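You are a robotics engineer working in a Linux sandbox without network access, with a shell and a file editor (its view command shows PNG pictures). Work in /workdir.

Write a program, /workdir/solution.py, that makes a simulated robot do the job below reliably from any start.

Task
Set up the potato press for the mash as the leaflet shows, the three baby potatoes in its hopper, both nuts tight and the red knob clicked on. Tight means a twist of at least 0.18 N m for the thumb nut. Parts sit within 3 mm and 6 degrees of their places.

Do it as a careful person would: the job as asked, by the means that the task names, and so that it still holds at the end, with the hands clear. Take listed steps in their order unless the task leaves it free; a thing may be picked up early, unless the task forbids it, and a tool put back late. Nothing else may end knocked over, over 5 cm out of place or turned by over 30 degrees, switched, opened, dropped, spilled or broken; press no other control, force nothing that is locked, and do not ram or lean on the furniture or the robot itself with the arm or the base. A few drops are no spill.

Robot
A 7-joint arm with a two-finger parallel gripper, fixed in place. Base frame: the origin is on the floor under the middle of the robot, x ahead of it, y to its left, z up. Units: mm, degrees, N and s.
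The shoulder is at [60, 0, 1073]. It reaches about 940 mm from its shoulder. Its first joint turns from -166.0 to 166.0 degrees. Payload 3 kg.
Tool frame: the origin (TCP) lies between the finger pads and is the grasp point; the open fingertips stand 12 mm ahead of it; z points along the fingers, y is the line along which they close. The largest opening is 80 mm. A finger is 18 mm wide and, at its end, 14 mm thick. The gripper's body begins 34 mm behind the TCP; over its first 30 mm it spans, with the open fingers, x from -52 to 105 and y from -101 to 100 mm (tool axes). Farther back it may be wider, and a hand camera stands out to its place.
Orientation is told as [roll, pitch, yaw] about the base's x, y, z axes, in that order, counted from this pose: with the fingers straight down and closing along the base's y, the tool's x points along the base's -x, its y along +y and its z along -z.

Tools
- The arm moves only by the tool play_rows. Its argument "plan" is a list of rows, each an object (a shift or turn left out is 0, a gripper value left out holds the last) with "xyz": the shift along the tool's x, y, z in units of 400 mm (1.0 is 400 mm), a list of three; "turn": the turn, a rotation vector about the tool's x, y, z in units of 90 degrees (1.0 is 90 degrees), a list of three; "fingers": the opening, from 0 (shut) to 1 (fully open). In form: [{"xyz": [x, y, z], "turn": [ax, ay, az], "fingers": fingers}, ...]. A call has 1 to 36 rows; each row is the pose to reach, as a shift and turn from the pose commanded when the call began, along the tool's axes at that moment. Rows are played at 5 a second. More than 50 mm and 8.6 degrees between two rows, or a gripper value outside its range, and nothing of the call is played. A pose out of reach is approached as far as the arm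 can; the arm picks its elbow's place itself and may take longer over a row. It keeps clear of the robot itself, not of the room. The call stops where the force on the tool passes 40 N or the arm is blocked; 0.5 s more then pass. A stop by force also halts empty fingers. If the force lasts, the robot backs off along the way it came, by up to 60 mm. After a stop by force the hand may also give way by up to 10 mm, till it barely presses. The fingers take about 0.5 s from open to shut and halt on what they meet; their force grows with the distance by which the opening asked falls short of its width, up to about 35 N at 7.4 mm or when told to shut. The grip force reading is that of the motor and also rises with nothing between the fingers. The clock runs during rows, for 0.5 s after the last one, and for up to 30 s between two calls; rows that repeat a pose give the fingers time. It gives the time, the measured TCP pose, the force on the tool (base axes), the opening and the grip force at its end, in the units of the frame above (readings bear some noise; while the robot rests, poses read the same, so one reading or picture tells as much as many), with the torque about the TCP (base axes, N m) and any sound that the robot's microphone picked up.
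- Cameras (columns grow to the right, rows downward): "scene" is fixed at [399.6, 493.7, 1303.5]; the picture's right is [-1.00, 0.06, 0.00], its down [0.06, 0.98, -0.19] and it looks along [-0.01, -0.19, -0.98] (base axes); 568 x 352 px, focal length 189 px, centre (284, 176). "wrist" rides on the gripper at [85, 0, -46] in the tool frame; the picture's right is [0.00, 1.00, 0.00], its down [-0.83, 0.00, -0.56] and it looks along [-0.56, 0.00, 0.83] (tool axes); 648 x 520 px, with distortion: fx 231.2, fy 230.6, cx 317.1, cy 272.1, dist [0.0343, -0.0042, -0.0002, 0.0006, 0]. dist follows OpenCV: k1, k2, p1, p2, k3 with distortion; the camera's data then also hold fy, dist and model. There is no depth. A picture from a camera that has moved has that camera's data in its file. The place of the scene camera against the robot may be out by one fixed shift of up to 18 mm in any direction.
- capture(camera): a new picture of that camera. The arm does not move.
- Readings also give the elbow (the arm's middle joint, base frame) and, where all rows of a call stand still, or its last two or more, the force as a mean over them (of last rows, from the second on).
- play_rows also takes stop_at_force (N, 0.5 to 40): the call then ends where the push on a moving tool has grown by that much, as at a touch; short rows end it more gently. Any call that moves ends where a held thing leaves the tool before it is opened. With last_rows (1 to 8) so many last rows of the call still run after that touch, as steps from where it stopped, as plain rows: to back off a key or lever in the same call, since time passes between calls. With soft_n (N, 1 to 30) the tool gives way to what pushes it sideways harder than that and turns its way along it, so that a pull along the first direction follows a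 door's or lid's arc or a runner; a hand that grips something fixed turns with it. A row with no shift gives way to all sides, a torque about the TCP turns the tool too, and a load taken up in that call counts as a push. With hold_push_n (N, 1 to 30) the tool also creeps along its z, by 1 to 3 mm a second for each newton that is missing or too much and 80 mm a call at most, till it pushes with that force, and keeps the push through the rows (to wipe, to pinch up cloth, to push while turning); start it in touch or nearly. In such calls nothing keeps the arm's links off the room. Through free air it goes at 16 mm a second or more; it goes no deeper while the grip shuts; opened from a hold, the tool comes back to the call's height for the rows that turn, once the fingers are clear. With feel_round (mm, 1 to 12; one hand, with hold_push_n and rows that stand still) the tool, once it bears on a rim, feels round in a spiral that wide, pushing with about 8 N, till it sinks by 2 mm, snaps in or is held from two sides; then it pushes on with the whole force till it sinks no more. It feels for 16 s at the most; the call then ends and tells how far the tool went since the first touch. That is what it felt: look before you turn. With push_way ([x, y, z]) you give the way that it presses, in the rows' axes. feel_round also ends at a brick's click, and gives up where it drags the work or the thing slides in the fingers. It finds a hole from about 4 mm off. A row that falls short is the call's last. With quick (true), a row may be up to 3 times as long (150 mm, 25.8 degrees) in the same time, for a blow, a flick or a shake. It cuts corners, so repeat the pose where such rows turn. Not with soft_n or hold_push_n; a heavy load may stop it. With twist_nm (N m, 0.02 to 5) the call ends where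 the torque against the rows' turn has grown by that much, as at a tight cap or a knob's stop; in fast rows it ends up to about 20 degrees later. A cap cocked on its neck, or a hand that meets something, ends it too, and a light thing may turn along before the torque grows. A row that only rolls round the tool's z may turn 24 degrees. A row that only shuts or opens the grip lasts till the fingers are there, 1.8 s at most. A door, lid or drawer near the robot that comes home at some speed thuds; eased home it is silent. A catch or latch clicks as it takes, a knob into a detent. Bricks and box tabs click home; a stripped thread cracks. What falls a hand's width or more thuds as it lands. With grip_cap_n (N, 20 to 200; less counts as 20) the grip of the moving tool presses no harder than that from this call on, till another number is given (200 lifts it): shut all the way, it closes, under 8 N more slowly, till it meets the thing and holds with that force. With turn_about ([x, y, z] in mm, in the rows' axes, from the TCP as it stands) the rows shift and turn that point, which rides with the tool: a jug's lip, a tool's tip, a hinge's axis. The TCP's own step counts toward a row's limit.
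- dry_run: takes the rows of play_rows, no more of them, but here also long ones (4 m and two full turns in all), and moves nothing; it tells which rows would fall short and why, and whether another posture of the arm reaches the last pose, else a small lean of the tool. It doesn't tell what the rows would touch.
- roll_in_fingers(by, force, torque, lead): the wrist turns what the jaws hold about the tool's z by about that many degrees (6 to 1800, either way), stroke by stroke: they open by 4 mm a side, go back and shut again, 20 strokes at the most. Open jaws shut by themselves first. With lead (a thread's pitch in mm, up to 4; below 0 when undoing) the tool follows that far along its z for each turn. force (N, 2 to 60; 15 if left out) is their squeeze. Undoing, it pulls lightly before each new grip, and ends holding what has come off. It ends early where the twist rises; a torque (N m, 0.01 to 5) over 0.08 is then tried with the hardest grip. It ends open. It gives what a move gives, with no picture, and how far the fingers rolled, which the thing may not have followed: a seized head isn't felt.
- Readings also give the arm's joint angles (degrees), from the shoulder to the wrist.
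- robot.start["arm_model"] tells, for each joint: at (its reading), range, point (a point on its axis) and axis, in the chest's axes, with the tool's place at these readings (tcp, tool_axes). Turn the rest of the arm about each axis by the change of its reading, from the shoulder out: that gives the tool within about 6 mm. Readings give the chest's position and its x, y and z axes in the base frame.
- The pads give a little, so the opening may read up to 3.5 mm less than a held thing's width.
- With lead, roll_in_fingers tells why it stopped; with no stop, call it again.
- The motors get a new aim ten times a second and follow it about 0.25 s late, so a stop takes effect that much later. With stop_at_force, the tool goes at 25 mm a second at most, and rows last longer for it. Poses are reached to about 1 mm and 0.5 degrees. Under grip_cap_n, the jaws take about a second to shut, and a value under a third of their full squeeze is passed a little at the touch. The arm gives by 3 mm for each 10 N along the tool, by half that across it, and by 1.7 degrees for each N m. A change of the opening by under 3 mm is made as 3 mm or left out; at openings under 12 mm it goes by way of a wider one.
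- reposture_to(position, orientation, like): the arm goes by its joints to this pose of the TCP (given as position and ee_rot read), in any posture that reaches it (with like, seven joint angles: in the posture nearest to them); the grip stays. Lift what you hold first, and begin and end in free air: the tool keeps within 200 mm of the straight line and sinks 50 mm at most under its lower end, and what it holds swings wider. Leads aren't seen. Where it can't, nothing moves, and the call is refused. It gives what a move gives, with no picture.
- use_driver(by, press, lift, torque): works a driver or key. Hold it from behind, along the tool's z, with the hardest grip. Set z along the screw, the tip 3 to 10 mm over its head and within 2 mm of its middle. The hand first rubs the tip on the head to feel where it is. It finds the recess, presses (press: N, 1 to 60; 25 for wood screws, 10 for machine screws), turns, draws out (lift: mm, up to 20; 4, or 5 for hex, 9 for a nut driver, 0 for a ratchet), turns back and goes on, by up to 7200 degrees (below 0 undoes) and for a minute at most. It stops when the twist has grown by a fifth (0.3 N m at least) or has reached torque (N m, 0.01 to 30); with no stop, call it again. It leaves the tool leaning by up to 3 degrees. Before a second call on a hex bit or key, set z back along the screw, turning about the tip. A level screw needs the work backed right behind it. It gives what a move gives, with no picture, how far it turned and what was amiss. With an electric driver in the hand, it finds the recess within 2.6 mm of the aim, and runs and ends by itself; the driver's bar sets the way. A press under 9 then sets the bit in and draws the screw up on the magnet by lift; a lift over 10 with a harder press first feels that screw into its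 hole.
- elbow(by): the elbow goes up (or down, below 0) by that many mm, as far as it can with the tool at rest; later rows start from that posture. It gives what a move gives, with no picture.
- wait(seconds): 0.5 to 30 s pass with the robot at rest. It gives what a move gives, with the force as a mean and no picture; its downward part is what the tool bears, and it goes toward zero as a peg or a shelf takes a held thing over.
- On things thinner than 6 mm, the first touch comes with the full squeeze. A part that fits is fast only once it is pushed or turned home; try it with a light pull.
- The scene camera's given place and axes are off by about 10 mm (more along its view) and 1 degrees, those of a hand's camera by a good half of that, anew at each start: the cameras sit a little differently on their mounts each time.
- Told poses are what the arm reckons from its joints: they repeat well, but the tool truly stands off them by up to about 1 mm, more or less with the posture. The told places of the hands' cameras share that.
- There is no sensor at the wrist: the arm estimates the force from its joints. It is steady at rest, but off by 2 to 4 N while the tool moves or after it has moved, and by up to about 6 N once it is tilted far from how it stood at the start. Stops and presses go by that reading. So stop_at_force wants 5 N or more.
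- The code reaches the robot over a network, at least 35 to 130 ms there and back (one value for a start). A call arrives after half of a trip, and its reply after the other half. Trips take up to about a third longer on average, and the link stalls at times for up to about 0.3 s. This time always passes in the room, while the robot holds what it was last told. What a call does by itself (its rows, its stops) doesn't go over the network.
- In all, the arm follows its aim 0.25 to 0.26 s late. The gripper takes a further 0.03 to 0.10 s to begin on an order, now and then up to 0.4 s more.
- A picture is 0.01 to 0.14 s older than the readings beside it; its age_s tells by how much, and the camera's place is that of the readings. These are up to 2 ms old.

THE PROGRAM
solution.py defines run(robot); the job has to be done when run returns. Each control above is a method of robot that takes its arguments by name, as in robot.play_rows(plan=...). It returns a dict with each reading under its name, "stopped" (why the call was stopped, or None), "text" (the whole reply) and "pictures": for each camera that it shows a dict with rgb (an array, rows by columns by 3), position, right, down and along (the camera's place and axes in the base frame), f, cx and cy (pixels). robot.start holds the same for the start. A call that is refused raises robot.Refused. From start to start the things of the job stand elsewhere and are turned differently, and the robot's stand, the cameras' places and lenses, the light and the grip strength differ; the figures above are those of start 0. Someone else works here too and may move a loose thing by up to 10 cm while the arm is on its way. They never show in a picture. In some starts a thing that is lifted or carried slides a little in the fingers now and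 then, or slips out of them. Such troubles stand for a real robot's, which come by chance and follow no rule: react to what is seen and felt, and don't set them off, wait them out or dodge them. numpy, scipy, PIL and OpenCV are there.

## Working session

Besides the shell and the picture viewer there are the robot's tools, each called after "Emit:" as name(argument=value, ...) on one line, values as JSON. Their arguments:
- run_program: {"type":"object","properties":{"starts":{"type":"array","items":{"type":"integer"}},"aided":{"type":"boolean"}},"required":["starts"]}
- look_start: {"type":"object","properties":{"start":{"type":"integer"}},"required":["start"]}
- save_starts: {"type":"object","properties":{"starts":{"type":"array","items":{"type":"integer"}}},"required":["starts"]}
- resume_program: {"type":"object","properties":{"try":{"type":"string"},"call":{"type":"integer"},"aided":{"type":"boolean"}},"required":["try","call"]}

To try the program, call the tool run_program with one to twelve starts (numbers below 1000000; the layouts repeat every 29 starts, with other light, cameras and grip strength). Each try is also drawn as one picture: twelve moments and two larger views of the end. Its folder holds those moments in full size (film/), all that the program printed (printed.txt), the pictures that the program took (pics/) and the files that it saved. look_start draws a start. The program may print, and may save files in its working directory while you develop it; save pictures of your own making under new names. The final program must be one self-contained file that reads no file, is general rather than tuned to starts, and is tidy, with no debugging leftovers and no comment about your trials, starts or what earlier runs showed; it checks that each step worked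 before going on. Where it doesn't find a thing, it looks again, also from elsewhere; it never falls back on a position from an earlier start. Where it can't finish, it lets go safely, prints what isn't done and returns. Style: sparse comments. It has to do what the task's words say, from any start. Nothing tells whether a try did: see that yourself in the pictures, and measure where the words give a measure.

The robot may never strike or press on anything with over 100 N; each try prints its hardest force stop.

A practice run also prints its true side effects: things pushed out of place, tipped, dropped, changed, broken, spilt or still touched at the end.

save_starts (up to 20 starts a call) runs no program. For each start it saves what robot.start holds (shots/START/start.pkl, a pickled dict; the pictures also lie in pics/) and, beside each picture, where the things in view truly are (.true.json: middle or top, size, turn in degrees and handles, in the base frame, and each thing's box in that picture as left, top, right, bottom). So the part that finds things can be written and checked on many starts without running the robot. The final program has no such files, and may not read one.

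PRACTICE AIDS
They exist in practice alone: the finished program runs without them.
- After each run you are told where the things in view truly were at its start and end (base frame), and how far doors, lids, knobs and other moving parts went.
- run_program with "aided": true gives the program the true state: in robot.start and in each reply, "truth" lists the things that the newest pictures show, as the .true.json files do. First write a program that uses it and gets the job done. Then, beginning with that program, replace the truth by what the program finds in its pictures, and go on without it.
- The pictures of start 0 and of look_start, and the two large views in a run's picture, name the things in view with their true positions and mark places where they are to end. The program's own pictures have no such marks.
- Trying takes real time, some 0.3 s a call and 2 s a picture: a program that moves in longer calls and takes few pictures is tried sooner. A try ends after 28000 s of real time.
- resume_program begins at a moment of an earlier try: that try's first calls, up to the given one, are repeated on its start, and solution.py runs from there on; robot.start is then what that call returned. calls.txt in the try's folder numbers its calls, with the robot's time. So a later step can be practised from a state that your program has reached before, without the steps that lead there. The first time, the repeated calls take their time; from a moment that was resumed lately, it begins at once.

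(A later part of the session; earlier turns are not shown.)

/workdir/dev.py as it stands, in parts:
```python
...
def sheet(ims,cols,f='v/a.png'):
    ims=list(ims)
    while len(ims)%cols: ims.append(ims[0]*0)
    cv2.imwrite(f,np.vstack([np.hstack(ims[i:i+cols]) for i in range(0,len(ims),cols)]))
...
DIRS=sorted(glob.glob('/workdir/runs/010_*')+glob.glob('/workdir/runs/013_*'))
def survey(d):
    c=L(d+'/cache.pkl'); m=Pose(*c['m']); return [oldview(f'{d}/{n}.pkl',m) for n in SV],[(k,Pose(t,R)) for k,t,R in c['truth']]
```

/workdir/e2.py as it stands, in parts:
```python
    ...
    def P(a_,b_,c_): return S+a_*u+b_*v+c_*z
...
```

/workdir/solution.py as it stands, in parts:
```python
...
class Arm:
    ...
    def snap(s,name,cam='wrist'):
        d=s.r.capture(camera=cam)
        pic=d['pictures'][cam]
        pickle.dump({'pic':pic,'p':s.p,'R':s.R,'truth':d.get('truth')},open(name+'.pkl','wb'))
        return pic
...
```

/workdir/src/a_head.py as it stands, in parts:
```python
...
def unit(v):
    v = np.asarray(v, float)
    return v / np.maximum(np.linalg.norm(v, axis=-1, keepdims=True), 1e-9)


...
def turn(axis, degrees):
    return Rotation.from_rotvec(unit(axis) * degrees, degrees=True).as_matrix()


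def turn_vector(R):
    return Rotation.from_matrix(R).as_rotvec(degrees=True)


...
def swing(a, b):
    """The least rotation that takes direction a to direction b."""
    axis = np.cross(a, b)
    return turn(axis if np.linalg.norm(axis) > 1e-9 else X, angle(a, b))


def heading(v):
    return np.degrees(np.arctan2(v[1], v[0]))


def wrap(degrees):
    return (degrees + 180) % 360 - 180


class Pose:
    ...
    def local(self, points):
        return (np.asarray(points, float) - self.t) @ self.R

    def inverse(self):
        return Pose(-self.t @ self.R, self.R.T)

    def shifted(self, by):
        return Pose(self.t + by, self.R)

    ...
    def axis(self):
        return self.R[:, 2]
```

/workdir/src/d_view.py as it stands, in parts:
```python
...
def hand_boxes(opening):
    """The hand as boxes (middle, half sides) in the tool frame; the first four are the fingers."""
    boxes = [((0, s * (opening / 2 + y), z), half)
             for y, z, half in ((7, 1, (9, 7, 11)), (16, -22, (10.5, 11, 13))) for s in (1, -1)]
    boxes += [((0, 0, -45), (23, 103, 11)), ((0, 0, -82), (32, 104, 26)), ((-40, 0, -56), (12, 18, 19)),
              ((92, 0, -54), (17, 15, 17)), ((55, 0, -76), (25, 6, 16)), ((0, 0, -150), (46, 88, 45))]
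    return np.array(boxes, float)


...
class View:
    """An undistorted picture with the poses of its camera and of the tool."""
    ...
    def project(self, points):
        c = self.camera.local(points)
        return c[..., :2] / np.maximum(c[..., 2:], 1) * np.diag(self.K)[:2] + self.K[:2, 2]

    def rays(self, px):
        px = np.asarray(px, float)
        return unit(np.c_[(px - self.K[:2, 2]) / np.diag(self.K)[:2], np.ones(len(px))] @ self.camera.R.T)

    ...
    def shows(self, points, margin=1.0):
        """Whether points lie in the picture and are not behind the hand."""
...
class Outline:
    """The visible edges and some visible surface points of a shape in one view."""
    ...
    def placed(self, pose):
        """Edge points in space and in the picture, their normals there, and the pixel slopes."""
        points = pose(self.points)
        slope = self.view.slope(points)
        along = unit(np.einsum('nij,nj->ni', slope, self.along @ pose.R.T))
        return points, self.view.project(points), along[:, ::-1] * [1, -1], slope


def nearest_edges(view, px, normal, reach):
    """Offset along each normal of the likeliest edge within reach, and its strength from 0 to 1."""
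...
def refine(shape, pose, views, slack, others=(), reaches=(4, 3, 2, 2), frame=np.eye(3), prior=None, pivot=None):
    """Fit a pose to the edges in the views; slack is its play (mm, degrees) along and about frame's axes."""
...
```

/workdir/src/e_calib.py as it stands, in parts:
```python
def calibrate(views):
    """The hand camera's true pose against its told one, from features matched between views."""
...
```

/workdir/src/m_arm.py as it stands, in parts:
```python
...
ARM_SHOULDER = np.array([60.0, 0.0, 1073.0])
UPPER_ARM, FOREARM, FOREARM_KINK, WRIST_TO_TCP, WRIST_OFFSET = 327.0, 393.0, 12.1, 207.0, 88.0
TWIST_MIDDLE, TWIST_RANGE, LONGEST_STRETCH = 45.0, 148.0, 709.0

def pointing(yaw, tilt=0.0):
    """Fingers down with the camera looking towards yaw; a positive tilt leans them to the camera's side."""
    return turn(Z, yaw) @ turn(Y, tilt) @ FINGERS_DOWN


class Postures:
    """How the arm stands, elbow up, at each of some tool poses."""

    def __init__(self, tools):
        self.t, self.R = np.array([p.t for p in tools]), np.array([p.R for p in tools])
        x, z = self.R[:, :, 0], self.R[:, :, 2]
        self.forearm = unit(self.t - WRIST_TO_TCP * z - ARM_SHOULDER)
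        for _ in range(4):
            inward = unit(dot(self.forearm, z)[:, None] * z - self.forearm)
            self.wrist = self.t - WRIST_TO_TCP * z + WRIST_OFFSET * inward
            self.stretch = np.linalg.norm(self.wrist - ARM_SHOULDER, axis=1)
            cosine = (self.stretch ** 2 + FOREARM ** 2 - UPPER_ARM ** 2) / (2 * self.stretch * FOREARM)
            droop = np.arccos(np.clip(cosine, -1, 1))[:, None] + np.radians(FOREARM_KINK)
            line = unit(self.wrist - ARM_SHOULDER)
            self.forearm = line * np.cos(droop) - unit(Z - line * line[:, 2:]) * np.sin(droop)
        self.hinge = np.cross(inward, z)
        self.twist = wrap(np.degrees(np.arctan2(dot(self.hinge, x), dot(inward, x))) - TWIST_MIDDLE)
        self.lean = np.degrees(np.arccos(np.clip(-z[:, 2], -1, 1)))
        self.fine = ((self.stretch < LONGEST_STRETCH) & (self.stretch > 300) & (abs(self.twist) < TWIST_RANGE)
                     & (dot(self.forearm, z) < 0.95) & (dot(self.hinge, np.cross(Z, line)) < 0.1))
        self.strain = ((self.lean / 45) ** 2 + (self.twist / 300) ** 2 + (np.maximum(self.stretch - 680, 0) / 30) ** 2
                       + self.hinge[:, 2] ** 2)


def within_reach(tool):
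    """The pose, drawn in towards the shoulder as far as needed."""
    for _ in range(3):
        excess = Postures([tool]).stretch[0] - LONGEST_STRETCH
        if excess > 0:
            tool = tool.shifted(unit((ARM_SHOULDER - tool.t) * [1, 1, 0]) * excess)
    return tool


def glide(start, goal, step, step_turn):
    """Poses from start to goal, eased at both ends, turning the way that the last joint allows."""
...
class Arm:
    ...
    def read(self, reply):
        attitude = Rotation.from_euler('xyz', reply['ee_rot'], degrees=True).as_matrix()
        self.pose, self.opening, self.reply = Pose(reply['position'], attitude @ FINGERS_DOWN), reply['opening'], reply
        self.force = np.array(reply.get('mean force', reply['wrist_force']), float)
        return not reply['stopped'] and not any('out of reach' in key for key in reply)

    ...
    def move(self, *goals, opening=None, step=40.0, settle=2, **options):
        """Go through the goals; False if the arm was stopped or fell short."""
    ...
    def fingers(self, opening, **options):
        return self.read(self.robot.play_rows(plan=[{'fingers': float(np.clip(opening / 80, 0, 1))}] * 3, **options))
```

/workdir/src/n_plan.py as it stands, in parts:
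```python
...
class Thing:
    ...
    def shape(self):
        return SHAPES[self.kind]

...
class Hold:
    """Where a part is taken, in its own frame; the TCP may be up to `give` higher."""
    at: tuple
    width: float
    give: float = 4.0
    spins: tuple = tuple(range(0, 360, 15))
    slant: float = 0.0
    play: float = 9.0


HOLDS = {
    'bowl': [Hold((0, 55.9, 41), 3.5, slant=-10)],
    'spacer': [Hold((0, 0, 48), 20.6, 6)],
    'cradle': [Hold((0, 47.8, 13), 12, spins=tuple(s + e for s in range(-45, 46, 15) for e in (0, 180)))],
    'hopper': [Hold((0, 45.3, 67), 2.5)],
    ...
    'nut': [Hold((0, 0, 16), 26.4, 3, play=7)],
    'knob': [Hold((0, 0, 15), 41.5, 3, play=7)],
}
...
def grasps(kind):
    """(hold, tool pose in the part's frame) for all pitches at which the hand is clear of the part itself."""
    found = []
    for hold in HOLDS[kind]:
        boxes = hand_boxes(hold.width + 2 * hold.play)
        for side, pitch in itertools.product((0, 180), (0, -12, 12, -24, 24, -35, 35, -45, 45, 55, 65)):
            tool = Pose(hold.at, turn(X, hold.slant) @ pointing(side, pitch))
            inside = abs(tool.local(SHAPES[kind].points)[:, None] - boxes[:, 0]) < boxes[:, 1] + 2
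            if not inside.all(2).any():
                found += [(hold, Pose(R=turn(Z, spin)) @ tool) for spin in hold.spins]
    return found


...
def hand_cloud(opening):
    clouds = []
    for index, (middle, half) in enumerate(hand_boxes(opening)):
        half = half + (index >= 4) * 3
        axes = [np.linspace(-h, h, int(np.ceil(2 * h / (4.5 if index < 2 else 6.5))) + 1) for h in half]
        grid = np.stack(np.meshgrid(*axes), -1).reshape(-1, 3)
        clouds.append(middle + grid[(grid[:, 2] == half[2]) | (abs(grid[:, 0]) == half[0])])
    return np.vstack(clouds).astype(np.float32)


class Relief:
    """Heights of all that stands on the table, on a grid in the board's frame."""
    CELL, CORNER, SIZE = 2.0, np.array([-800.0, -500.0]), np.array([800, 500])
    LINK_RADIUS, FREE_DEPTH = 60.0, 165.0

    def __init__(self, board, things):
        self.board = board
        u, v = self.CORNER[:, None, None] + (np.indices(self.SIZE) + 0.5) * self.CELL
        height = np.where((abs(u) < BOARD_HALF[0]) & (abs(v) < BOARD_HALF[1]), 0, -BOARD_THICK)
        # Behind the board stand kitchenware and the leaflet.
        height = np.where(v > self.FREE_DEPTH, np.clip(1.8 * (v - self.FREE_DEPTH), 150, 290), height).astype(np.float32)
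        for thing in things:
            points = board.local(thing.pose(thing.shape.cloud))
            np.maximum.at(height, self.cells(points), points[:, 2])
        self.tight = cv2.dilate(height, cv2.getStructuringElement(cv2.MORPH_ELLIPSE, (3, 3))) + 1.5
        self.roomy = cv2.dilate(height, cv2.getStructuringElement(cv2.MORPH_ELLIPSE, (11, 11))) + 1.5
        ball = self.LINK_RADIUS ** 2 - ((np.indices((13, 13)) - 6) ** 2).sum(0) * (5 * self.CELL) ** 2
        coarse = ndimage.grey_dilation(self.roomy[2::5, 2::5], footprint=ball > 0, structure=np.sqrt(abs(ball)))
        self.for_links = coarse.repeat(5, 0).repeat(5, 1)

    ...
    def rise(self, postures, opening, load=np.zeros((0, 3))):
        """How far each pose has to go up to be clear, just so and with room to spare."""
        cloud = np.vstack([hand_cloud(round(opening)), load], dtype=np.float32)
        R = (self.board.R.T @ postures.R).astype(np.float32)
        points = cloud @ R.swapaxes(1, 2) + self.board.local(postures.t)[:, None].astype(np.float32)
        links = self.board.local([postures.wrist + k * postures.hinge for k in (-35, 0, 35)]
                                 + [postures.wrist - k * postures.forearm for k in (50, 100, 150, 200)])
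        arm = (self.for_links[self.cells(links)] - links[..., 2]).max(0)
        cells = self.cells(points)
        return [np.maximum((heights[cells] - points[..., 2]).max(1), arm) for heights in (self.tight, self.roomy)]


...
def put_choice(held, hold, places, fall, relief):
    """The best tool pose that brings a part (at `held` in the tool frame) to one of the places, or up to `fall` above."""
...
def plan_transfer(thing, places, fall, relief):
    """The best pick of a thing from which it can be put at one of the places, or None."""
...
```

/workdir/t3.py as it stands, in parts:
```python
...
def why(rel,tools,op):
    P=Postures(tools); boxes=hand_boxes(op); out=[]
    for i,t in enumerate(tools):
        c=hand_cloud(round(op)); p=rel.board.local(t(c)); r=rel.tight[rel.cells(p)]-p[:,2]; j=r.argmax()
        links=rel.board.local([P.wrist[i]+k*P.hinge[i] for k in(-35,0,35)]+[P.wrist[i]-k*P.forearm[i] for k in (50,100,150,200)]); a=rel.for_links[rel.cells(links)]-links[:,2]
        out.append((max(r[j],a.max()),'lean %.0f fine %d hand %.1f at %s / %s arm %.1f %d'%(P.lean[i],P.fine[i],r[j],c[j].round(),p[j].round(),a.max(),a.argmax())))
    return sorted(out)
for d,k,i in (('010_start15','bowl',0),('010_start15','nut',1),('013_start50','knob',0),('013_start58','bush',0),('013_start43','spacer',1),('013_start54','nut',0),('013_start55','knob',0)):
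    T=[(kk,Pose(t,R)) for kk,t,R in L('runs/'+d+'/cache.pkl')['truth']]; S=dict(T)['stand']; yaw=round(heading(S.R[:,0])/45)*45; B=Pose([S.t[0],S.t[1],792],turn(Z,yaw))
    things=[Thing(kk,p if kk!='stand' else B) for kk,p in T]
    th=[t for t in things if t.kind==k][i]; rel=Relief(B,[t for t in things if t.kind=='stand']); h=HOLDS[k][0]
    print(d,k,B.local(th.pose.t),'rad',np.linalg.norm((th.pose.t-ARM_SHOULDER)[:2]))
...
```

View /workdir/v/a.png

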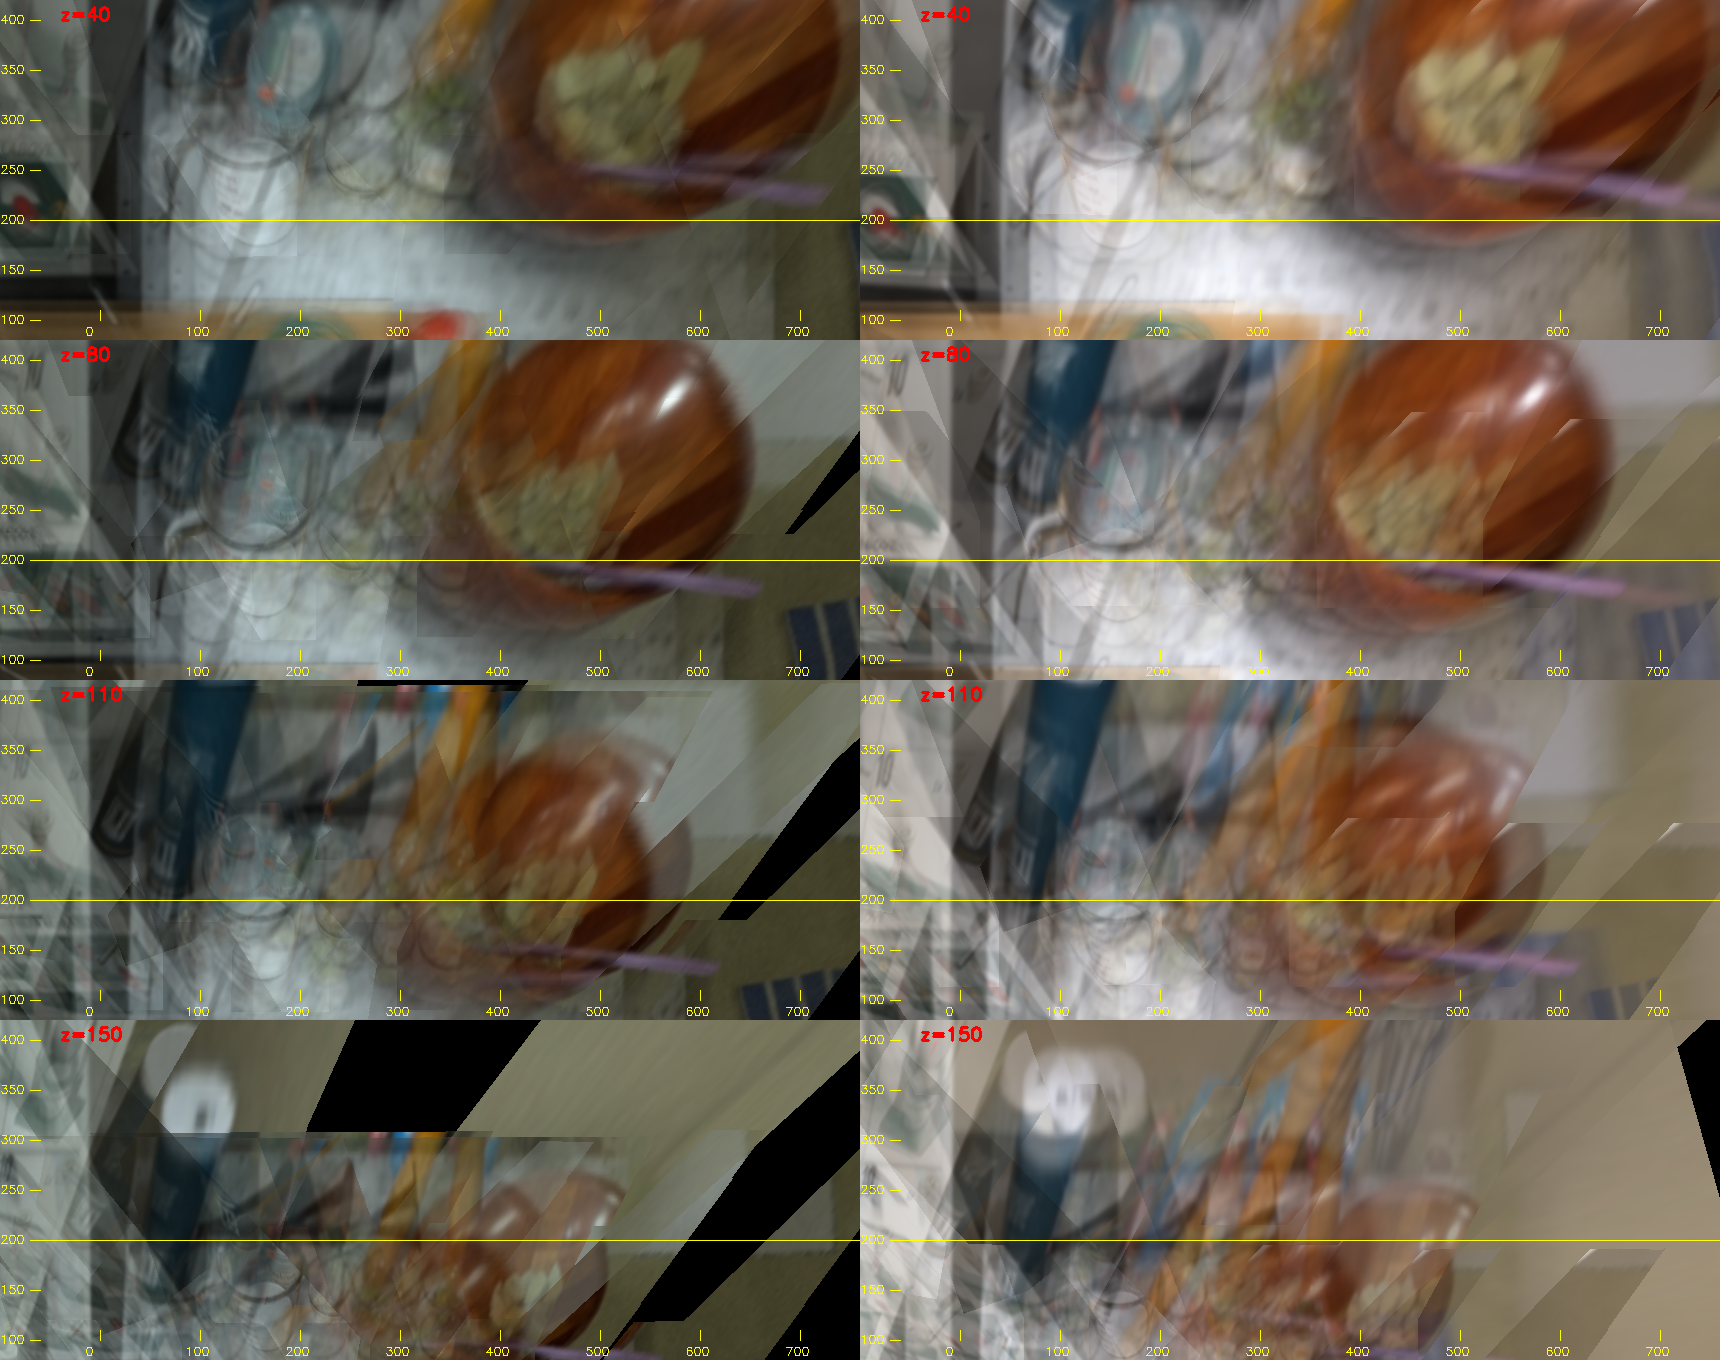

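```bash
cd /workdir && cat > t1.py <<'E'
from dev import *
ims=[]
V,T=survey(DIRS[9]); S=dict(T)['stand']
yaw=round(heading(S.R[:,0])/45)*45; F=Pose([S.t[0],S.t[1],792],turn(Z,yaw))
u,v,z=np.meshgrid(np.arange(400,750,4.),np.arange(50,330,4.),np.arange(40,220,4.),indexing='ij'); P=F(np.c_[u.ravel(),v.ravel(),z.ravel()]); vote=0; n=0
for i,w in enumerate(V):
    c=w.smooth+5; m=((c[...,2]>1.17*c[...,1])&(c[...,0]>1.1*c[...,1])&(c.sum(2)>150)).astype(np.uint8)
    m=cv2.dilate(m,np.ones((3,3),np.uint8)); px=w.project(P); ok=w.shows(P)&(w.camera.local(P)[:,2]>50); p=px.clip(0,[647,519]).astype(int)
    vote=vote+ok*m[p[:,1],p[:,0]]; im=w.rgb[...,::-1].copy(); im[m>0]=(0,255,0); ims.append(cv2.resize(im,None,fx=.6,fy=.6))
print(vote.max()); Q=F.local(P[vote>=max(vote.max()-1,3)])
for a in range(400,750,25):
    q=Q[(Q[:,0]>=a)&(Q[:,0]<a+25)]
    if len(q): print(a,len(q),q.min(0),q.max(0))
sheet(ims,4)
E
python t1.py
```

```text
4
400 4 [416. 110. 120.] [420. 138. 140.]
425 64 [428. 114.  76.] [448. 202. 136.]
450 188 [452. 106.  64.] [472. 218. 140.]
475 291 [476. 118.  56.] [500. 230. 128.]
500 315 [500. 150.  40.] [524. 250. 104.]
525 313 [528. 174.  40.] [548. 254.  88.]
550 233 [552. 190.  40.] [572. 258.  76.]
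575 124 [576. 206.  40.] [600. 258.  68.]
600 44 [600. 222.  40.] [624. 250.  56.]
625 25 [628. 194.  40.] [648. 250.  64.]
650 50 [652. 206.  40.] [672. 234.  56.]
675 28 [676. 222.  40.] [692. 242.  48.]
```

View /workdir/v/a.png

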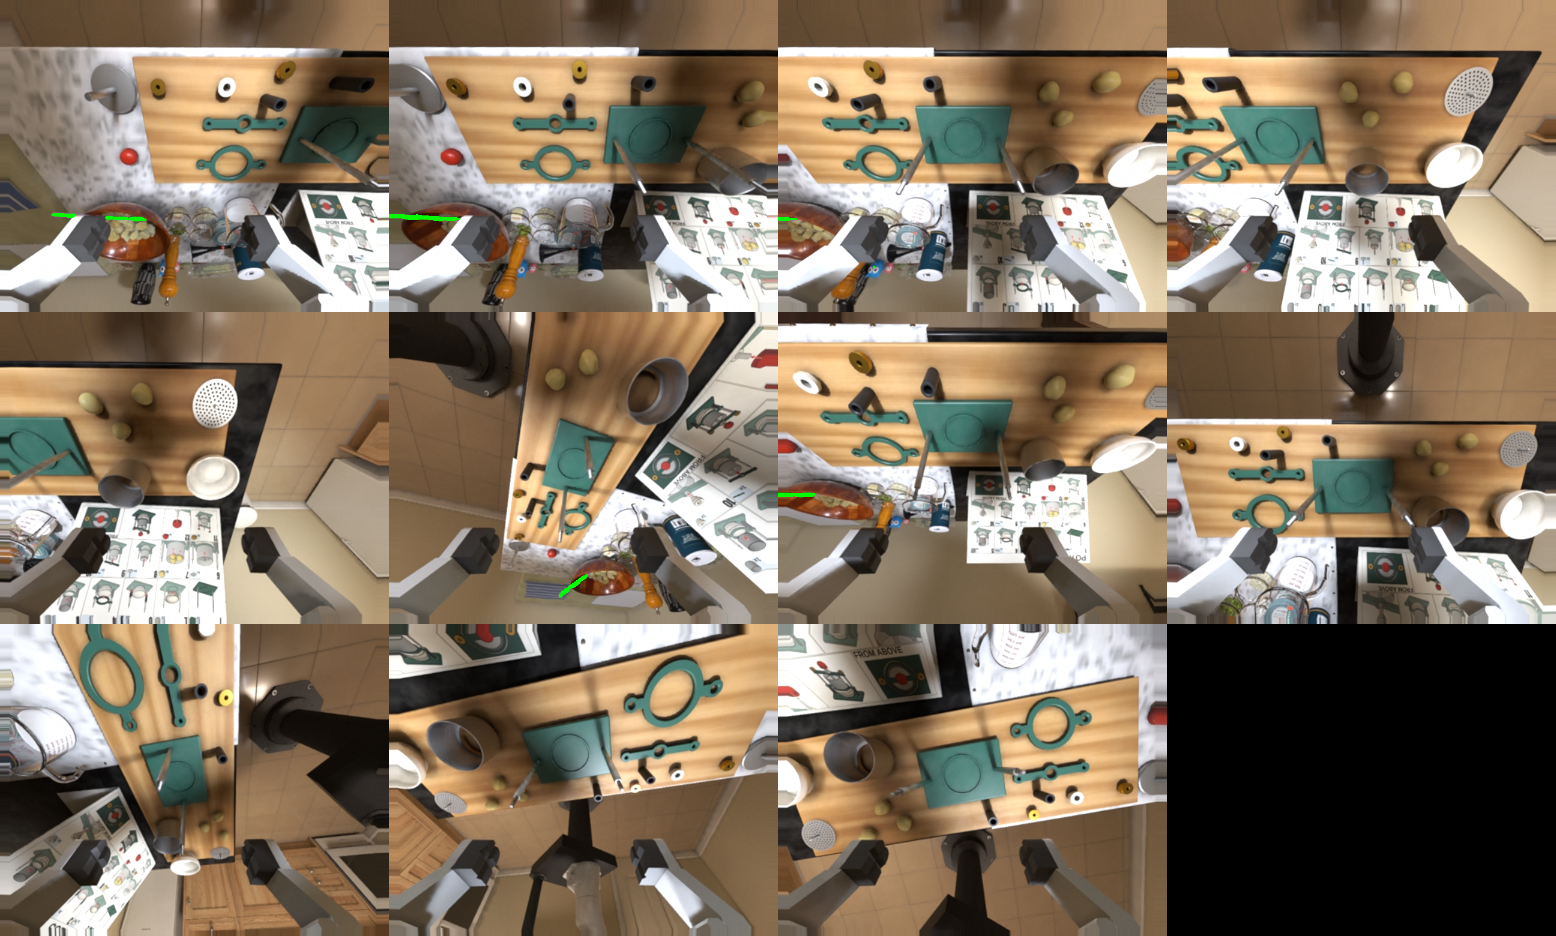

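```bash
cd /workdir && cat > t1.py <<'E'
from dev import *
V,T=survey(DIRS[9]); S=dict(T)['stand']
yaw=round(heading(S.R[:,0])/45)*45; F=Pose([S.t[0],S.t[1],792],turn(Z,yaw))
def tri(obs):
    A=0;b=0
    for v,p in obs:
        r=v.rays([p])[0]; M=np.eye(3)-np.outer(r,r); A=A+M; b=b+M@v.camera.t
    x=np.linalg.solve(A,b); return F.local(x),[v.project(x)-p for v,p in obs]
print(tri([(V[0],(88,357)),(V[5],(287,473))])); print(tri([(V[0],(242,365)),(V[5],(329,440)),(V[1],(113,364))]))
E
python t1.py
python - <<'E'
s=open('/workdir/src/m_arm.py').read()
a=s.index('class Postures'); b=s.index('def within_reach')
s=s[:a]+'''class Postures:
    """How the arm stands, elbow up, at each of some tool poses."""

    def __init__(self, tools):
        self.t, self.R = np.array([p.t for p in tools]), np.array([p.R for p in tools])
        x, z = self.R[:, :, 0], self.R[:, :, 2]
        self.wrist = self.t - WRIST_TO_TCP * z
        for _ in range(4):
            self.stretch = np.linalg.norm(self.wrist - ARM_SHOULDER, axis=1)
            cosine = (self.stretch ** 2 + FOREARM ** 2 - UPPER_ARM ** 2) / (2 * self.stretch * FOREARM)
            droop = np.arccos(np.clip(cosine, -1, 1))[:, None] + np.radians(FOREARM_KINK)
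            line = unit(self.wrist - ARM_SHOULDER)
            left = unit(np.cross(Z, line))
            self.forearm = line * np.cos(droop) - np.cross(line, left) * np.sin(droop)
            bend = np.cross(self.forearm, z)
            inward = unit(np.cross(bend + 0.6 * left, z))
            self.wrist = self.t - WRIST_TO_TCP * z + WRIST_OFFSET * inward
        self.stretch = np.linalg.norm(self.wrist - ARM_SHOULDER, axis=1)
        self.hinge = np.cross(z, inward)
        self.twist = wrap(np.degrees(np.arctan2(-dot(self.hinge, x), dot(inward, x))) - TWIST_MIDDLE)
        self.lean = np.degrees(np.arccos(np.clip(-z[:, 2], -1, 1)))
        self.fine = ((self.stretch < LONGEST_STRETCH) & (self.stretch > 300) & (abs(self.twist) < TWIST_RANGE)
                     & (dot(bend, left) > -0.2) & (abs(self.hinge[:, 2]) < 0.6))
        self.strain = ((self.lean / 45) ** 2 + (self.twist / 300) ** 2 + (np.maximum(self.stretch - 680, 0) / 30) ** 2
                       + 2 * self.hinge[:, 2] ** 2)


'''+s[b:]
open('/workdir/src/m_arm.py','w').write(s)
s=open('/workdir/src/d_view.py').read()
s=s.replace("((0, 0, -150), (46, 88, 45))]","((0, 0, -150), (44, 44, 45)),\n              ((0, -60, -132), (24, 30, 24))]")
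open('/workdir/src/d_view.py','w').write(s)
s=open('/workdir/src/n_plan.py').read()
a=s.index("        # Behind the board"); b=s.index("        for thing in things:")
s=s[:a]+'''        # Keep out of the strip behind the board, where the leaflet and the kitchenware stand.
        height = np.where((u < 20) & (v > 160), np.minimum(1.8 * (v - 160), 280), height)
        height = np.where((u >= 20) & (v > np.clip(540 - u, 150, 198)), np.where(v > 250, 240, 110), height)
        height = np.where((u > 560) & (v > 90), np.maximum(height, 135), height).astype(np.float32)
'''+s[b:]
s=s.replace("LINK_RADIUS, FREE_DEPTH = 60.0, 165.0","LINK_RADIUS = 56.0")
s=s.replace("ndimage.grey_dilation(self.roomy[2::5, 2::5],","ndimage.grey_dilation(ndimage.maximum_filter(height, 5)[2::5, 2::5],")
s=s.replace("for k in (-35, 0, 35)]","for k in (-15, 30, 75)]").replace("postures.wrist - k * postures.forearm for k in (50, 100, 150, 200)","postures.wrist + 60 * postures.hinge - k * postures.forearm for k in (50, 100, 150)")
s=s.replace("""        return [np.maximum((heights[cells] - points[..., 2]).max(1), arm) for heights in (self.tight, self.roomy)]""","""        return [np.maximum((heights[cells] - points[..., 2]).max(1), arm + spare)
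                for heights, spare in ((self.tight, 0), (self.roomy, 15))]""")
s=s.replace("(0, -12, 12, -24, 24, -35, 35, -45, 45, 55, 65)","(0, -10, 10, -20, 20, -30, 30, -38, 38, -45, 45, 55, 65)")
open('/workdir/src/n_plan.py','w').write(s)
E
python t2.py
```

```text
(array([637.94, 155.03,  95.52]), [array([-1.13,  2.23]), array([-0.39, -1.24])])
(array([445.18, 194.46,  81.49]), [array([-6.89,  1.34]), array([-4.66, -0.02]), array([14.2 ,  3.07])])
[43.1, -18.9, 1.8, 137.2, 0.7, 61.7, 44.5] [-45.06 -15.06] [ True  True] [ 309.14  249.7  1289.2 ] [ 0.62  0.62 -0.47] [-0.71  0.71  0.  ]
[72.4, -15.0, 10.6, 124.7, 3.0, 70.0, 81.8] [-84.21 -54.19] [ True  True] [ 100.38  386.42 1346.06] [ 0.1   0.93 -0.34] [-0.99  0.1   0.  ]
[77.6, -17.3, 0.4, 126.3, 0.1, 71.0, 77.9] [-78.07 -48.07] [ True  True] [ 137.5  366.7 1352.3] [ 0.2   0.92 -0.33] [-0.98  0.21  0.  ]
[26.6, -18.9, 1.5, 141.7, 0.6, 57.2, 27.7] [-28.16   1.84] [ True  True] [ 362.92  162.17 1260.2 ] [ 0.74  0.4  -0.54] [-0.47  0.88  0.  ]
15 9s bow 4/14 spa 45/45^58 spa 44/45^58 cra 0/0 hop 0/0 dis 0/0^8 pot 2/0^55 pot 1/0^55 pot 1/0^55 plu 0/0 bar 10/10 bus 0/0 nut 1/0 nut 27/30 kno 20/20
t2 8s bow 23/22 spa 38/38^78 spa 38/38^78 cra 0/0 hop 0/0 dis 0/0^8 pot 1/0^55 pot 1/0^55 pot 1/0^55 plu 0/0 bar 10/10 bus 1/0 nut 2/0 nut 13/45 kno 10/10
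t3 8s bow 3/14 spacer:NONE(34) spa 45/45^58 cra 0/0 hop 0/0 dis 16/0^8 pot 1/0^55 pot 1/0^55 pot 1/0^55 plu 0/0 bar 10/10 bus 1/0 nut 2/0 nut 2/0 kno 21/20
33 9s bow 10/10 spa 38/38^78 spa 38/38^78 cra 0/0 hop 0/0 dis 0/0^8 pot 1/0^55 pot 1/0^55 pot 1/0^55 plu 19/20 bar 10/10 bus 1/0 nut 2/0 nut 2/0 kno 0/0
34 7s bow 10/10 spa 38/38^74 spa 54/55^34 cra 0/0 hop 0/0 dis 0/0^8 pot 1/0^55 pot 2/0^55 pot 1/0^55 plu 0/0 bar 11/10 bus 1/0 nut 10/20 nut 3/0 kno 20/20
35 8s bow 10/10 spa 55/55^34 spa 44/45^58 cra 0/0 hop 0/0 dis 1/0^8 pot 1/0^55 pot 1/0^55 pot 1/0^55 plu 0/0 bar 10/10 bus 1/0 nut 2/0 nut 2/0 kno 9/10
40 8s bow 10/10 spa 45/45^58 spa 55/55^34 cra 0/0 hop 0/0 dis 0/0^8 pot 1/0^55 pot 1/0^55 pot 1/0^55 plu 0/0 bar 10/10 bus 1/0 nut 22/10 nut 2/0 kno 21/20
42 10s bow 8/10 spa 45/45^58 spa 45/45^58 cra 0/0 hop 0/0 dis 0/0^8 pot 1/0^55 pot 1/0^55 pot 1/0^55 plu 0/0 bar 10/10 bus 1/0 nut 9/10 nut 2/0 kno 20/20
43 8s bow 10/10 spa 44/45^58 spacer:NONE(28) cra 1/0 hop 0/0 dis 0/0^8 pot 1/0^55 pot 1/0^55 pot 0/0^55 plu 0/0 bar 11/10 bus 0/0 nut 1/0 nut 4/0 kno 18/20
50 8s bow 11/10 spa 38/38^78 spa 37/38^78 cra 0/0 hop 0/0 dis 2/0^8 pot 1/0^55 pot 1/0^55 pot 1/0^55 plu 1/0 bar 10/10 bus 2/0 nut 1/0 nut 2/0 knob:NONE(0)
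52 10s bow 7/10 spa 45/45^52 spa 55/55^34 cra 0/0 hop 0/0 dis 0/0^8 pot 1/0^55 pot 1/0^55 pot 1/0^55 plu 0/0 bar 11/10 bus 0/0 nut 1/0 nut 3/0 kno 1/0
54 7s bow 11/10 spa 39/38^78 spa 45/45^58 cra 0/0 hop 0/0 dis 1/0^8 pot 0/0^55 pot 1/0^55 pot 1/0^55 plu 1/0 bar 10/10 bus 1/0 nut:NONE(0) nut 1/0 kno 12/10
55 7s bow 10/10 spa 38/38^78 spa 37/38^78 cra 0/0 hop 0/0 dis 15/0^8 pot 1/0^55 pot 1/0^55 pot 1/0^55 plu 37/38 bar 10/10 bus 1/0 nut 7/10 nut 1/0 kno 45/45
57 6s bow 11/10 spa 38/38^78 spa 21/20^79 cra 0/0 hop 0/0 dis 2/0^8 pot 0/0^55 pot 0/0^55 pot 1/0^55 plu 0/0 bar 10/10 bus 1/0 nut 20/20 nut 8/10 kno 44/45
58 7s bow 10/10 spa 38/38^77 spa 38/38^78 cra 0/0 hop 0/0 dis 18/0^8 pot 0/0^55 pot 2/0^55 pot 1/0^55 plu 10/10 bar 10/10 bush:NONE(0) nut 1/0 nut 2/0 kno 46/45
```

```bash
cd /workdir && python - <<'E'
s=open('/workdir/src/n_plan.py').read()
a=s.index("        height = np.where((u >= 20)"); b=s.index("        for thing in things:")
s=s[:a]+'''        height = np.where((u >= 20) & (v > np.clip(320 - 0.35 * u, 145, 200)), np.where(v > 260, 240, 105), height)
        height = height.astype(np.float32)
'''+s[b:]
open('/workdir/src/n_plan.py','w').write(s)
s=open('t3.py').read()
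s=s.replace("(-35,0,35)","(-15,30,75)").replace("P.wrist[i]-k*P.forearm[i] for k in (50,100,150,200)","P.wrist[i]+60*P.hinge[i]-k*P.forearm[i] for k in (50,100,150)")
s=s.replace("('010_start15','bowl',0),('010_start15','nut',1),","").replace("('013_start43','spacer',1),","").replace(",('013_start55','knob',0)","")
s=s.replace("rel=Relief(B,[t for t in things if t.kind=='stand'])","rel=Relief(B,[t for t in things if t.kind=='stand']+[Thing('hopper',B@Pose((0,0,71.6))),Thing('plunger',B@Pose((0,0,116))),Thing('bar',B@Pose((0,0,158.5)))])").replace("[:3] if","[:8:2] if")
s=s.replace("'lean %.0f fine %d hand","'z %s lean %.0f str %d hand").replace("%(P.lean[i],P.fine[i],","%(t.axis@rel.board.R,P.lean[i],P.stretch[i],")
open('t3.py','w').write(s)
E
python t3.py
```

```text
013_start50 knob [473.07  56.13 -12.94] rad 888.5981341415446
   z [ 0.38  0.57 -0.73] lean 43 str 708 hand 7.7 at [-55. -21. -40.] / [418.  12.  -6.] arm -36.1 0
   z [ 0.45  0.66 -0.6 ] lean 53 str 707 hand 15.5 at [-55. -21. -47.] / [416.  10. -14.] arm 1.3 0
   z [ 0.61  0.52 -0.6 ] lean 53 str 707 hand 23.2 at [-55. -21. -34.] / [414.  33. -22.] arm 19.9 2
   z [ 0.38  0.57 -0.73] lean 43 str 708 hand 51.3 at [112.   0. -34.] / [414. -30. -50.] arm -36.1 0
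013_start58 bush [ 89.09 111.86  -0.22] rad 781.5890939629978
   z [ 0.    0.01 -1.  ] lean 0 str 693 hand 48.1 at [ 89. -18. -34.] / [109. 200.  58.] arm 25.3 2
   z [ 0.    0.01 -1.  ] lean 0 str 693 hand 48.1 at [ 89. -18. -34.] / [ 85. 202.  58.] arm 25.3 2
   z [ 0.    0.01 -1.  ] lean 0 str 693 hand 51.3 at [   6. -106.  -31.] / [ 32. 201.  55.] arm 25.3 2
   z [ 0.    0.01 -1.  ] lean 0 str 693 hand 51.3 at [ -26. -106.  -31.] / [ 27. 201.  55.] arm 25.3 2
013_start54 nut [ 88.07 104.06   0.12] rad 715.7368832001241
   z [ 0.1  -0.36 -0.93] lean 22 str 707 hand 32.8 at [ -35. -107.  -79.] / [171. 198.  74.] arm -10.4 4
   z [ 0.02  0.13 -0.99] lean 8 str 605 hand 43.3 at [101.   0. -34.] / [107. 198.  63.] arm 55.1 2
   z [ 0.07  0.12 -0.99] lean 8 str 607 hand 43.4 at [101. -18. -34.] / [113. 198.  63.] arm 57.8 2
   z [ 0.1   0.09 -0.99] lean 8 str 611 hand 8.9 at [  26. -106.  -31.] / [ 22. 191.  48.] arm 58.1 2
```

```bash
cd /workdir && python - <<'E'
s=open('/workdir/src/n_plan.py').read()
s=s.replace("(0, -10, 10, -20, 20, -30, 30, -38, 38, -45, 45, 55, 65)","PITCHES").replace("HOLDS = {","PITCHES = (0, -5, 5, -10, 10, -20, 20, -28, 28, -35, 35, -42, 40, 45, 55, 65)\nHOLDS = {")
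s=s.replace("tuple(range(0, 360, 15))","tuple(range(0, 360, 10))").replace("range(-45, 46, 15)","range(-40, 41, 10)").replace("LINK_RADIUS = 56.0","LINK_RADIUS = 53.0")
s=s.replace("Hold((0, 0, 15), 41.5, 3, play=7)","Hold((0, 0, 15), 41.5, 5, play=7)")
s=s.replace("half = half + (index >= 4) * 3","half = half + (index >= 4) * 2")
open('/workdir/src/n_plan.py','w').write(s)
s=open('/workdir/src/m_arm.py').read()
s=s.replace("45.0, 148.0, 709.0","45.0, 148.0, 713.0")
open('/workdir/src/m_arm.py','w').write(s)
E
python t3.py
cat > src/p_job.py <<'E'
# ---------------------------------------------------------------- the job

class Trouble(Exception):
    pass


def level(pose):
    return Pose(pose.t, swing(pose.axis, Z) @ pose.R)


def looking_at(target, distance, yaw, tilt=0.0):
    """The tool pose whose camera looks at a point from that distance."""
    R = pointing(yaw, tilt)
    return Pose(target - R @ (np.array([85, 0, -46]) + distance * np.array([-0.562, 0, 0.827])), R)


class Job:
    def __init__(self, robot):
        self.robot, self.arm = robot, Arm(robot)
        self.mount, self.board, self.stand = Pose(), None, None
        self.things, self.load, self.held = [], None, None

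    def look(self):
        picture = self.robot.capture(camera='wrist')['pictures']['wrist']
        return View(picture, self.arm.pose, self.arm.opening, self.mount)

    def relief(self, without=None):
        return Relief(self.board, [t for t in self.things if t is not without and t is not self.load])

    def others(self, thing):
        return [(t.shape, t.pose) for t in self.things
                if t is not thing and np.linalg.norm((t.pose.t - thing.pose.t)[:2]) < 180]

    def travel(self, goal, opening=None):
        """Go to a pose over the top of all that is in the way."""
        relief, start = self.relief(), self.arm.pose
        load = self.held(self.load.shape.cloud) if self.load else np.zeros((0, 3))
        height = max(start.t[2], goal.t[2])
        for _ in range(4):
            ends = [within_reach(Pose([*p.t[:2], height], p.R)) for p in (start, goal)]
            rise = relief.rise(Postures(glide(*ends, 15, 5)), max(self.arm.opening, opening or 0), load)[1].max()
            if rise < -10:
                break
            height += rise + 16
        way = [p for p, q in zip(ends, (start, goal)) if np.linalg.norm(p.t - q.t) > 2]
        return self.arm.move(*way, goal, opening=opening)

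    def survey(self):
        views, outward = [], heading(self.board.R[:, 1])
        for u in (330, 165, 0, -165, -330):
            self.arm.move(within_reach(Pose(self.board((u, -50, 260)), pointing(outward))))
            views.append(self.look())
        for yaw, tilt, target, distance in ((-70, 0, (0, 0, 60), 330), (0, -22, (0, 0, 130), 260), (0, 22, (0, -40, 60), 290),
                                            (80, 0, (0, -20, 60), 330), (170, 0, (0, -60, 60), 330), (170, 25, (0, -20, 60), 290)):
            self.arm.move(within_reach(looking_at(self.board(target), distance, outward + yaw, tilt)))
            views.append(self.look())
        self.mount, _ = calibrate(views)
        for view in views:
            view.camera = view.told @ self.mount
        return views

    def take(self, thing, pick):
        hold, grasp = pick.hold, thing.pose.inverse() @ pick.tool
        back = unit(Z - pick.tool.R[2, 1] * pick.tool.R[:, 1])
        self.travel(pick.tool.shifted(65 * back), hold.width + 2 * hold.play)
        view = self.look()
        before = thing.pose
        thing.pose = refine(thing.shape, thing.pose, [view], [3, 3, 0.3, 0.3, 0.3, 0.1 if thing.shape.round else 3], self.others(thing), (6, 4, 3, 2))
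        tool = thing.pose @ grasp
        note('relook', thing.pose.t - before.t)
        self.arm.move(tool.shifted(25 * back), settle=0)
        ok = self.arm.move(tool, stop_at_force=10)
        note('at grasp', ok, tool.local(self.arm.pose.t))
        self.arm.fingers(0, grip_cap_n=20 if thing.kind == 'potato' else 200)
        note('closed', self.arm.opening, self.arm.reply['grip_force'])
        self.load, self.held = thing, self.arm.pose.inverse() @ thing.pose
        self.arm.move(self.arm.pose.shifted(50 * Z), step=20)
        self.check_load(self.look())

    def check_load(self, view):
        thing = self.load
        pose = refine(thing.shape, view.tool @ self.held, [view], [3, 1, 3, 3, 4, 1], (), (10, 6, 4, 3, 2), view.tool.R, pivot=self.held.inverse().t)
        held = view.tool.inverse() @ pose
        note('in hand', held.t - self.held.t, turn_vector(held.R @ self.held.R.T), self.arm.opening)
        self.held, thing.pose = held, pose

    def put(self, thing, hold, seat, entry, fall):
        spins = range(0, 360, 10) if thing.shape.round else (0, 180)
        choice = put_choice(self.held, hold, [seat @ Pose(R=turn(Z, a)) for a in spins], fall, self.relief())
        place = (choice.tool @ self.held)
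        hover = Z * max(self.stand.pose.t[2] + entry + 8 - place.t[2], 8)
        self.travel(choice.tool.shifted(hover))
        view = self.look()
        self.check_load(view)
        stand = refine(self.stand.shape, self.stand.pose, [view], [1, 1, 0.2, 0.1, 0.1, 0.5], self.others(self.stand))
        note('stand', stand.t - self.stand.pose.t, turn_vector(stand.R @ self.stand.pose.R.T), 'rise', choice.rise)
        tool = place @ self.held.inverse()
        self.arm.move(tool.shifted(hover))
        note('hover error', self.arm.pose.t - tool.t - hover)
        ok = self.arm.move(tool, stop_at_force=8, step=4)
        note('down', ok, self.arm.pose.t - tool.t, self.arm.force, self.arm.reply['stopped'])
        return tool

    def release(self, hold):
        self.look()
        self.load.pose, self.load.seated = self.arm.pose @ self.held, True
        self.arm.fingers(self.arm.opening + 8)
        self.load = None
        tool = self.arm.pose
        self.arm.move(tool.shifted(60 * unit(Z - tool.R[2, 1] * tool.R[:, 1])), step=20)
        return self.look()


E
cat > dbg.py <<'E'
import pickle, time
np.set_printoptions(suppress=True, precision=1, linewidth=200)
NAMES={'catch bowl':'bowl','black spacer':'spacer','hopper cradle':'cradle','steel hopper':'hopper','ricing disc':'disc','boiled baby potato':'potato','plunger':'plunger','cross bar':'bar','guide bush':'bush','thumb nut':'nut','palm knob':'knob','press stand':'stand'}
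LOG=[]; META=[]
def note(*a):
    with open('log.txt','a') as f: print('[%d]'%len(META),*[round(float(x),1) if isinstance(x,(float,np.floating)) else x for x in a],file=f)
_look=Job.look
def look(self):
    r=self.robot.capture(camera='wrist'); self.truth=r.get('truth')
    v=View(r['pictures']['wrist'], self.arm.pose, self.arm.opening, self.mount); v.truth=self.truth
    P=lambda p: None if p is None else (p.t,p.R)
    META.append(dict(tool=P(self.arm.pose),opening=self.arm.opening,mount=P(self.mount),board=P(self.board),things=[(t.kind,P(t.pose),t.seated) for t in self.things],load=self.things.index(self.load) if self.load else None,held=P(self.held),truth=self.truth))
    pickle.dump(META,open('meta.pkl','wb'))
    return v
Job.look=look
def save_state(job,name):
    P=lambda p: None if p is None else (p.t,p.R)
    note('STATE',name,repr(dict(mount=[x.round(5).tolist() for x in P(job.mount)],board=[x.round(5).tolist() for x in P(job.board)],things=[(t.kind,[x.round(4).tolist() for x in P(t.pose)],t.seated) for t in job.things])))
def from_truth(job,robot):
    T={t['name']:t for t in robot.start['truth']}
    y=T['cross bar']['yaw']; R=turn(Z,y); S=np.array(T['steel hopper']['centre'])+R@[194.5,-70,0]; S[2]=792
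    job.board=Pose(S,R); vs=job.survey(); T={}
    for v in vs:
        for t in v.truth:
            if t['name'] in NAMES: T[(NAMES[t['name']],tuple(np.round(np.array(t['centre'])/15)))]=t
    def cost(sh,p,vs):
        a=b=1e-6
        for v in vs:
            o=Outline(sh,p,v)
            if len(o.points)<5: continue
            _,px,n,_=o.placed(p); off,st=nearest_edges(v,px,n,2); w=o.weight
            a+=(w*st/(1+(off/.7)**2)).sum(); b+=w.sum()
        return a/b
    for (k,_),t in T.items():
        sh=SHAPES[k]; c=np.array(t['centre']); R=turn(Z,t['yaw'])
        flat=not t['tilt'] or k=='potato'
        Rs=[R] if flat else [turn(turn(Z,a)@X,t['tilt']) for a in range(0,360,30)]
        best=max((refine(sh,Pose(c-r@sh.middle,r),vs[:5] if len(Rs)>1 else vs,[3,3,3,.01,.01,3] if flat else [3]*6) for r in Rs),key=lambda p:cost(sh,p,vs[:5]))
        if any(th.kind==k and np.linalg.norm(th.pose.t-best.t)<10 for th in job.things): continue
        job.things.append(Thing(k,best))
        if k=='stand': job.stand=job.things[-1]; job.stand.seated=True; note('stand',best.t,heading(best.R[:,0]),t)
        if k=='potato': note(t)
    job.board=Pose(job.stand.pose.t,job.board.R)
E
cat > x1.py <<'E'
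def run(robot):
    job=Job(robot); from_truth(job,robot)
    SE={'bowl':[(0,0,13.6,2,20)],'spacer':[(-76,0,13.6,90,179),(76,0,13.6,90,179)],'cradle':[(0,0,69.6,3,179)],'hopper':[(0,0,71.6,3,80)],'disc':[(0,0,83.6,15,146)],'potato':[(0,21,87,60,146),(18,-10.5,87,60,146),(-18,-10.5,87,60,146)],'plunger':[(0,0,116,3,146)],'bar':[(0,0,158.5,3,208)]}
    for k,ss in SE.items():
        for x,y,z,fall,entry in ss:
            th=[t for t in job.things if t.kind==k and not t.seated][0]
            seat=job.stand.pose@Pose((x,y,z))
            places=[seat@Pose(R=turn(Z,a)) for a in (range(0,360,10) if th.shape.round else (0,180))]
            c=plan_transfer(th,places,fall,job.relief(th))
            note('=====',k,'lean',Postures([c.tool]).lean[0],'t',job.arm.reply['time_s'])
            job.take(th,c); job.put(th,c.hold,seat,entry,fall); v=job.release(c.hold)
            th.pose=Pose(seat.t,level(th.pose).R)
            note('TRUE',[(job.stand.pose.local(t['centre'])-[x,y,z+th.shape.height/2],t['tilt']) for t in v.truth if NAMES.get(t['name'])==k and np.linalg.norm(t['centre']-seat.t)<130])
    save_state(job,'end')
E
cat > mk.sh <<'E'
#!/bin/bash
cat src/*.py dbg.py $1 > solution.py
E
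./mk.sh x1.py; python -c "import solution"
```

```text
013_start50 knob [473.07  56.13 -12.94] rad 888.5981341415446
   z [ 0.38  0.57 -0.73] lean 43 str 708 hand 2.5 at [-9. 42. 12.] / [509.  34. -13.] arm -39.1 0
   z [ 0.35  0.51 -0.79] lean 38 str 712 hand 2.6 at [-9. 42. 12.] / [508.  33. -13.] arm -56.8 0
   z [ 0.48  0.49 -0.73] lean 43 str 709 hand 10.9 at [-54. -20. -35.] / [415.  25.  -9.] arm -29.8 2
   z [ 0.56  0.4  -0.73] lean 43 str 711 hand 11.1 at [-54. -20. -35.] / [410.  36. -10.] arm -22.0 2
013_start58 bush [ 89.09 111.86  -0.22] rad 781.5890939629978
   z [ 0.03 -0.08 -1.  ] lean 5 str 709 hand -9.4 at [-9. 38. 12.] / [ 50. 109.  11.] arm 6.3 3
   z [ 0.05  0.08 -1.  ] lean 5 str 678 hand 38.6 at [ 98. -17. -35.] / [128. 200.  68.] arm 37.7 2
   z [ 0.04  0.09 -1.  ] lean 5 str 677 hand 39.2 at [ 92. -17. -35.] / [109. 199.  67.] arm 37.0 2
   z [ 0.02  0.09 -1.  ] lean 5 str 677 hand 39.2 at [ 92. -17. -35.] / [ 94. 202.  67.] arm 36.0 2
013_start54 nut [ 88.07 104.06   0.12] rad 715.7368832001241
   z [ 0.01 -0.12 -0.99] lean 7 str 656 hand -1.0 at [ -9. -34.  12.] / [119. 120.   2.] arm -2.5 3
   z [ 0.03 -0.21 -0.98] lean 12 str 673 hand -0.4 at [ -9. -34.  12.] / [119. 119.   2.] arm -4.5 3
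   z [ 0.07 -0.37 -0.93] lean 22 str 709 hand 9.0 at [ -34. -106. -104.] / [176. 199.  97.] arm -14.6 4
   z [ 0.05  0.02 -1.  ] lean 3 str 625 hand 37.4 at [  28. -106.  -54.] / [ 32. 199.  69.] arm 40.5 2
```

Emit:
run_program(starts=[0], aided=true)

```text
start 0: the program ran to its end; ended at 313 s after 187 calls; force stops 0; side effects: none; picture: runs/014_start0/film.png
truly, at the start (base frame, mm): catch bowl middle [366.0, 713.0, 815.0], turned -45.0 degrees; black spacer middle [593.0, 253.0, 820.0], turned -45.0 degrees; black spacer middle [574.0, 219.0, 820.0], turned -150.0 degrees; hopper cradle middle [769.0, 324.0, 797.0], turned -45.0 degrees; steel hopper middle [476.0, 610.0, 829.0], turned -45.0 degrees; ricing disc middle [217.0, 674.0, 804.0], turned 2.0 degrees; boiled baby potato middle [307.0, 527.0, 806.0], turned -47.0 degrees; boiled baby potato middle [392.0, 534.0, 806.0], turned 23.0 degrees; boiled baby potato middle [388.0, 471.0, 806.0], turned 92.0 degrees; plunger middle [833.0, 175.0, 838.0], turned -45.0 degrees; cross bar middle [687.0, 255.0, 798.0], turned -45.0 degrees; guide bush middle [706.0, 439.0, 801.0], turned -69.0 degrees; thumb nut middle [718.0, 127.0, 799.0], turned -45.0 degrees; thumb nut middle [817.0, 45.0, 787.0], turned -96.0 degrees; palm knob middle [902.0, 244.0, 805.0], turned -45.0 degrees; press stand middle [564.0, 423.0, 881.0], turned -45.0 degrees
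truly, at the end (base frame, mm): catch bowl middle [565.0, 423.0, 829.0], turned -75.0 degrees; hopper cradle middle [565.0, 422.0, 867.0], turned -45.0 degrees; steel hopper middle [565.0, 423.0, 901.0], turned -54.0 degrees; plunger middle [564.0, 420.0, 955.0], turned -5.0 degrees; cross bar middle [564.0, 423.0, 955.0], turned -45.0 degrees; guide bush middle [706.0, 439.0, 801.0], turned -69.0 degrees; press stand middle [564.0, 423.0, 881.0], turned -45.0 degrees; long pastry board middle [564.0, 423.0, 786.0], turned -45.0 degrees; measuring jug middle [834.0, 503.0, 833.0], turned -20.0 degrees; press leaflet middle [637.0, 796.0, 913.0], turned -43.0 degrees
```

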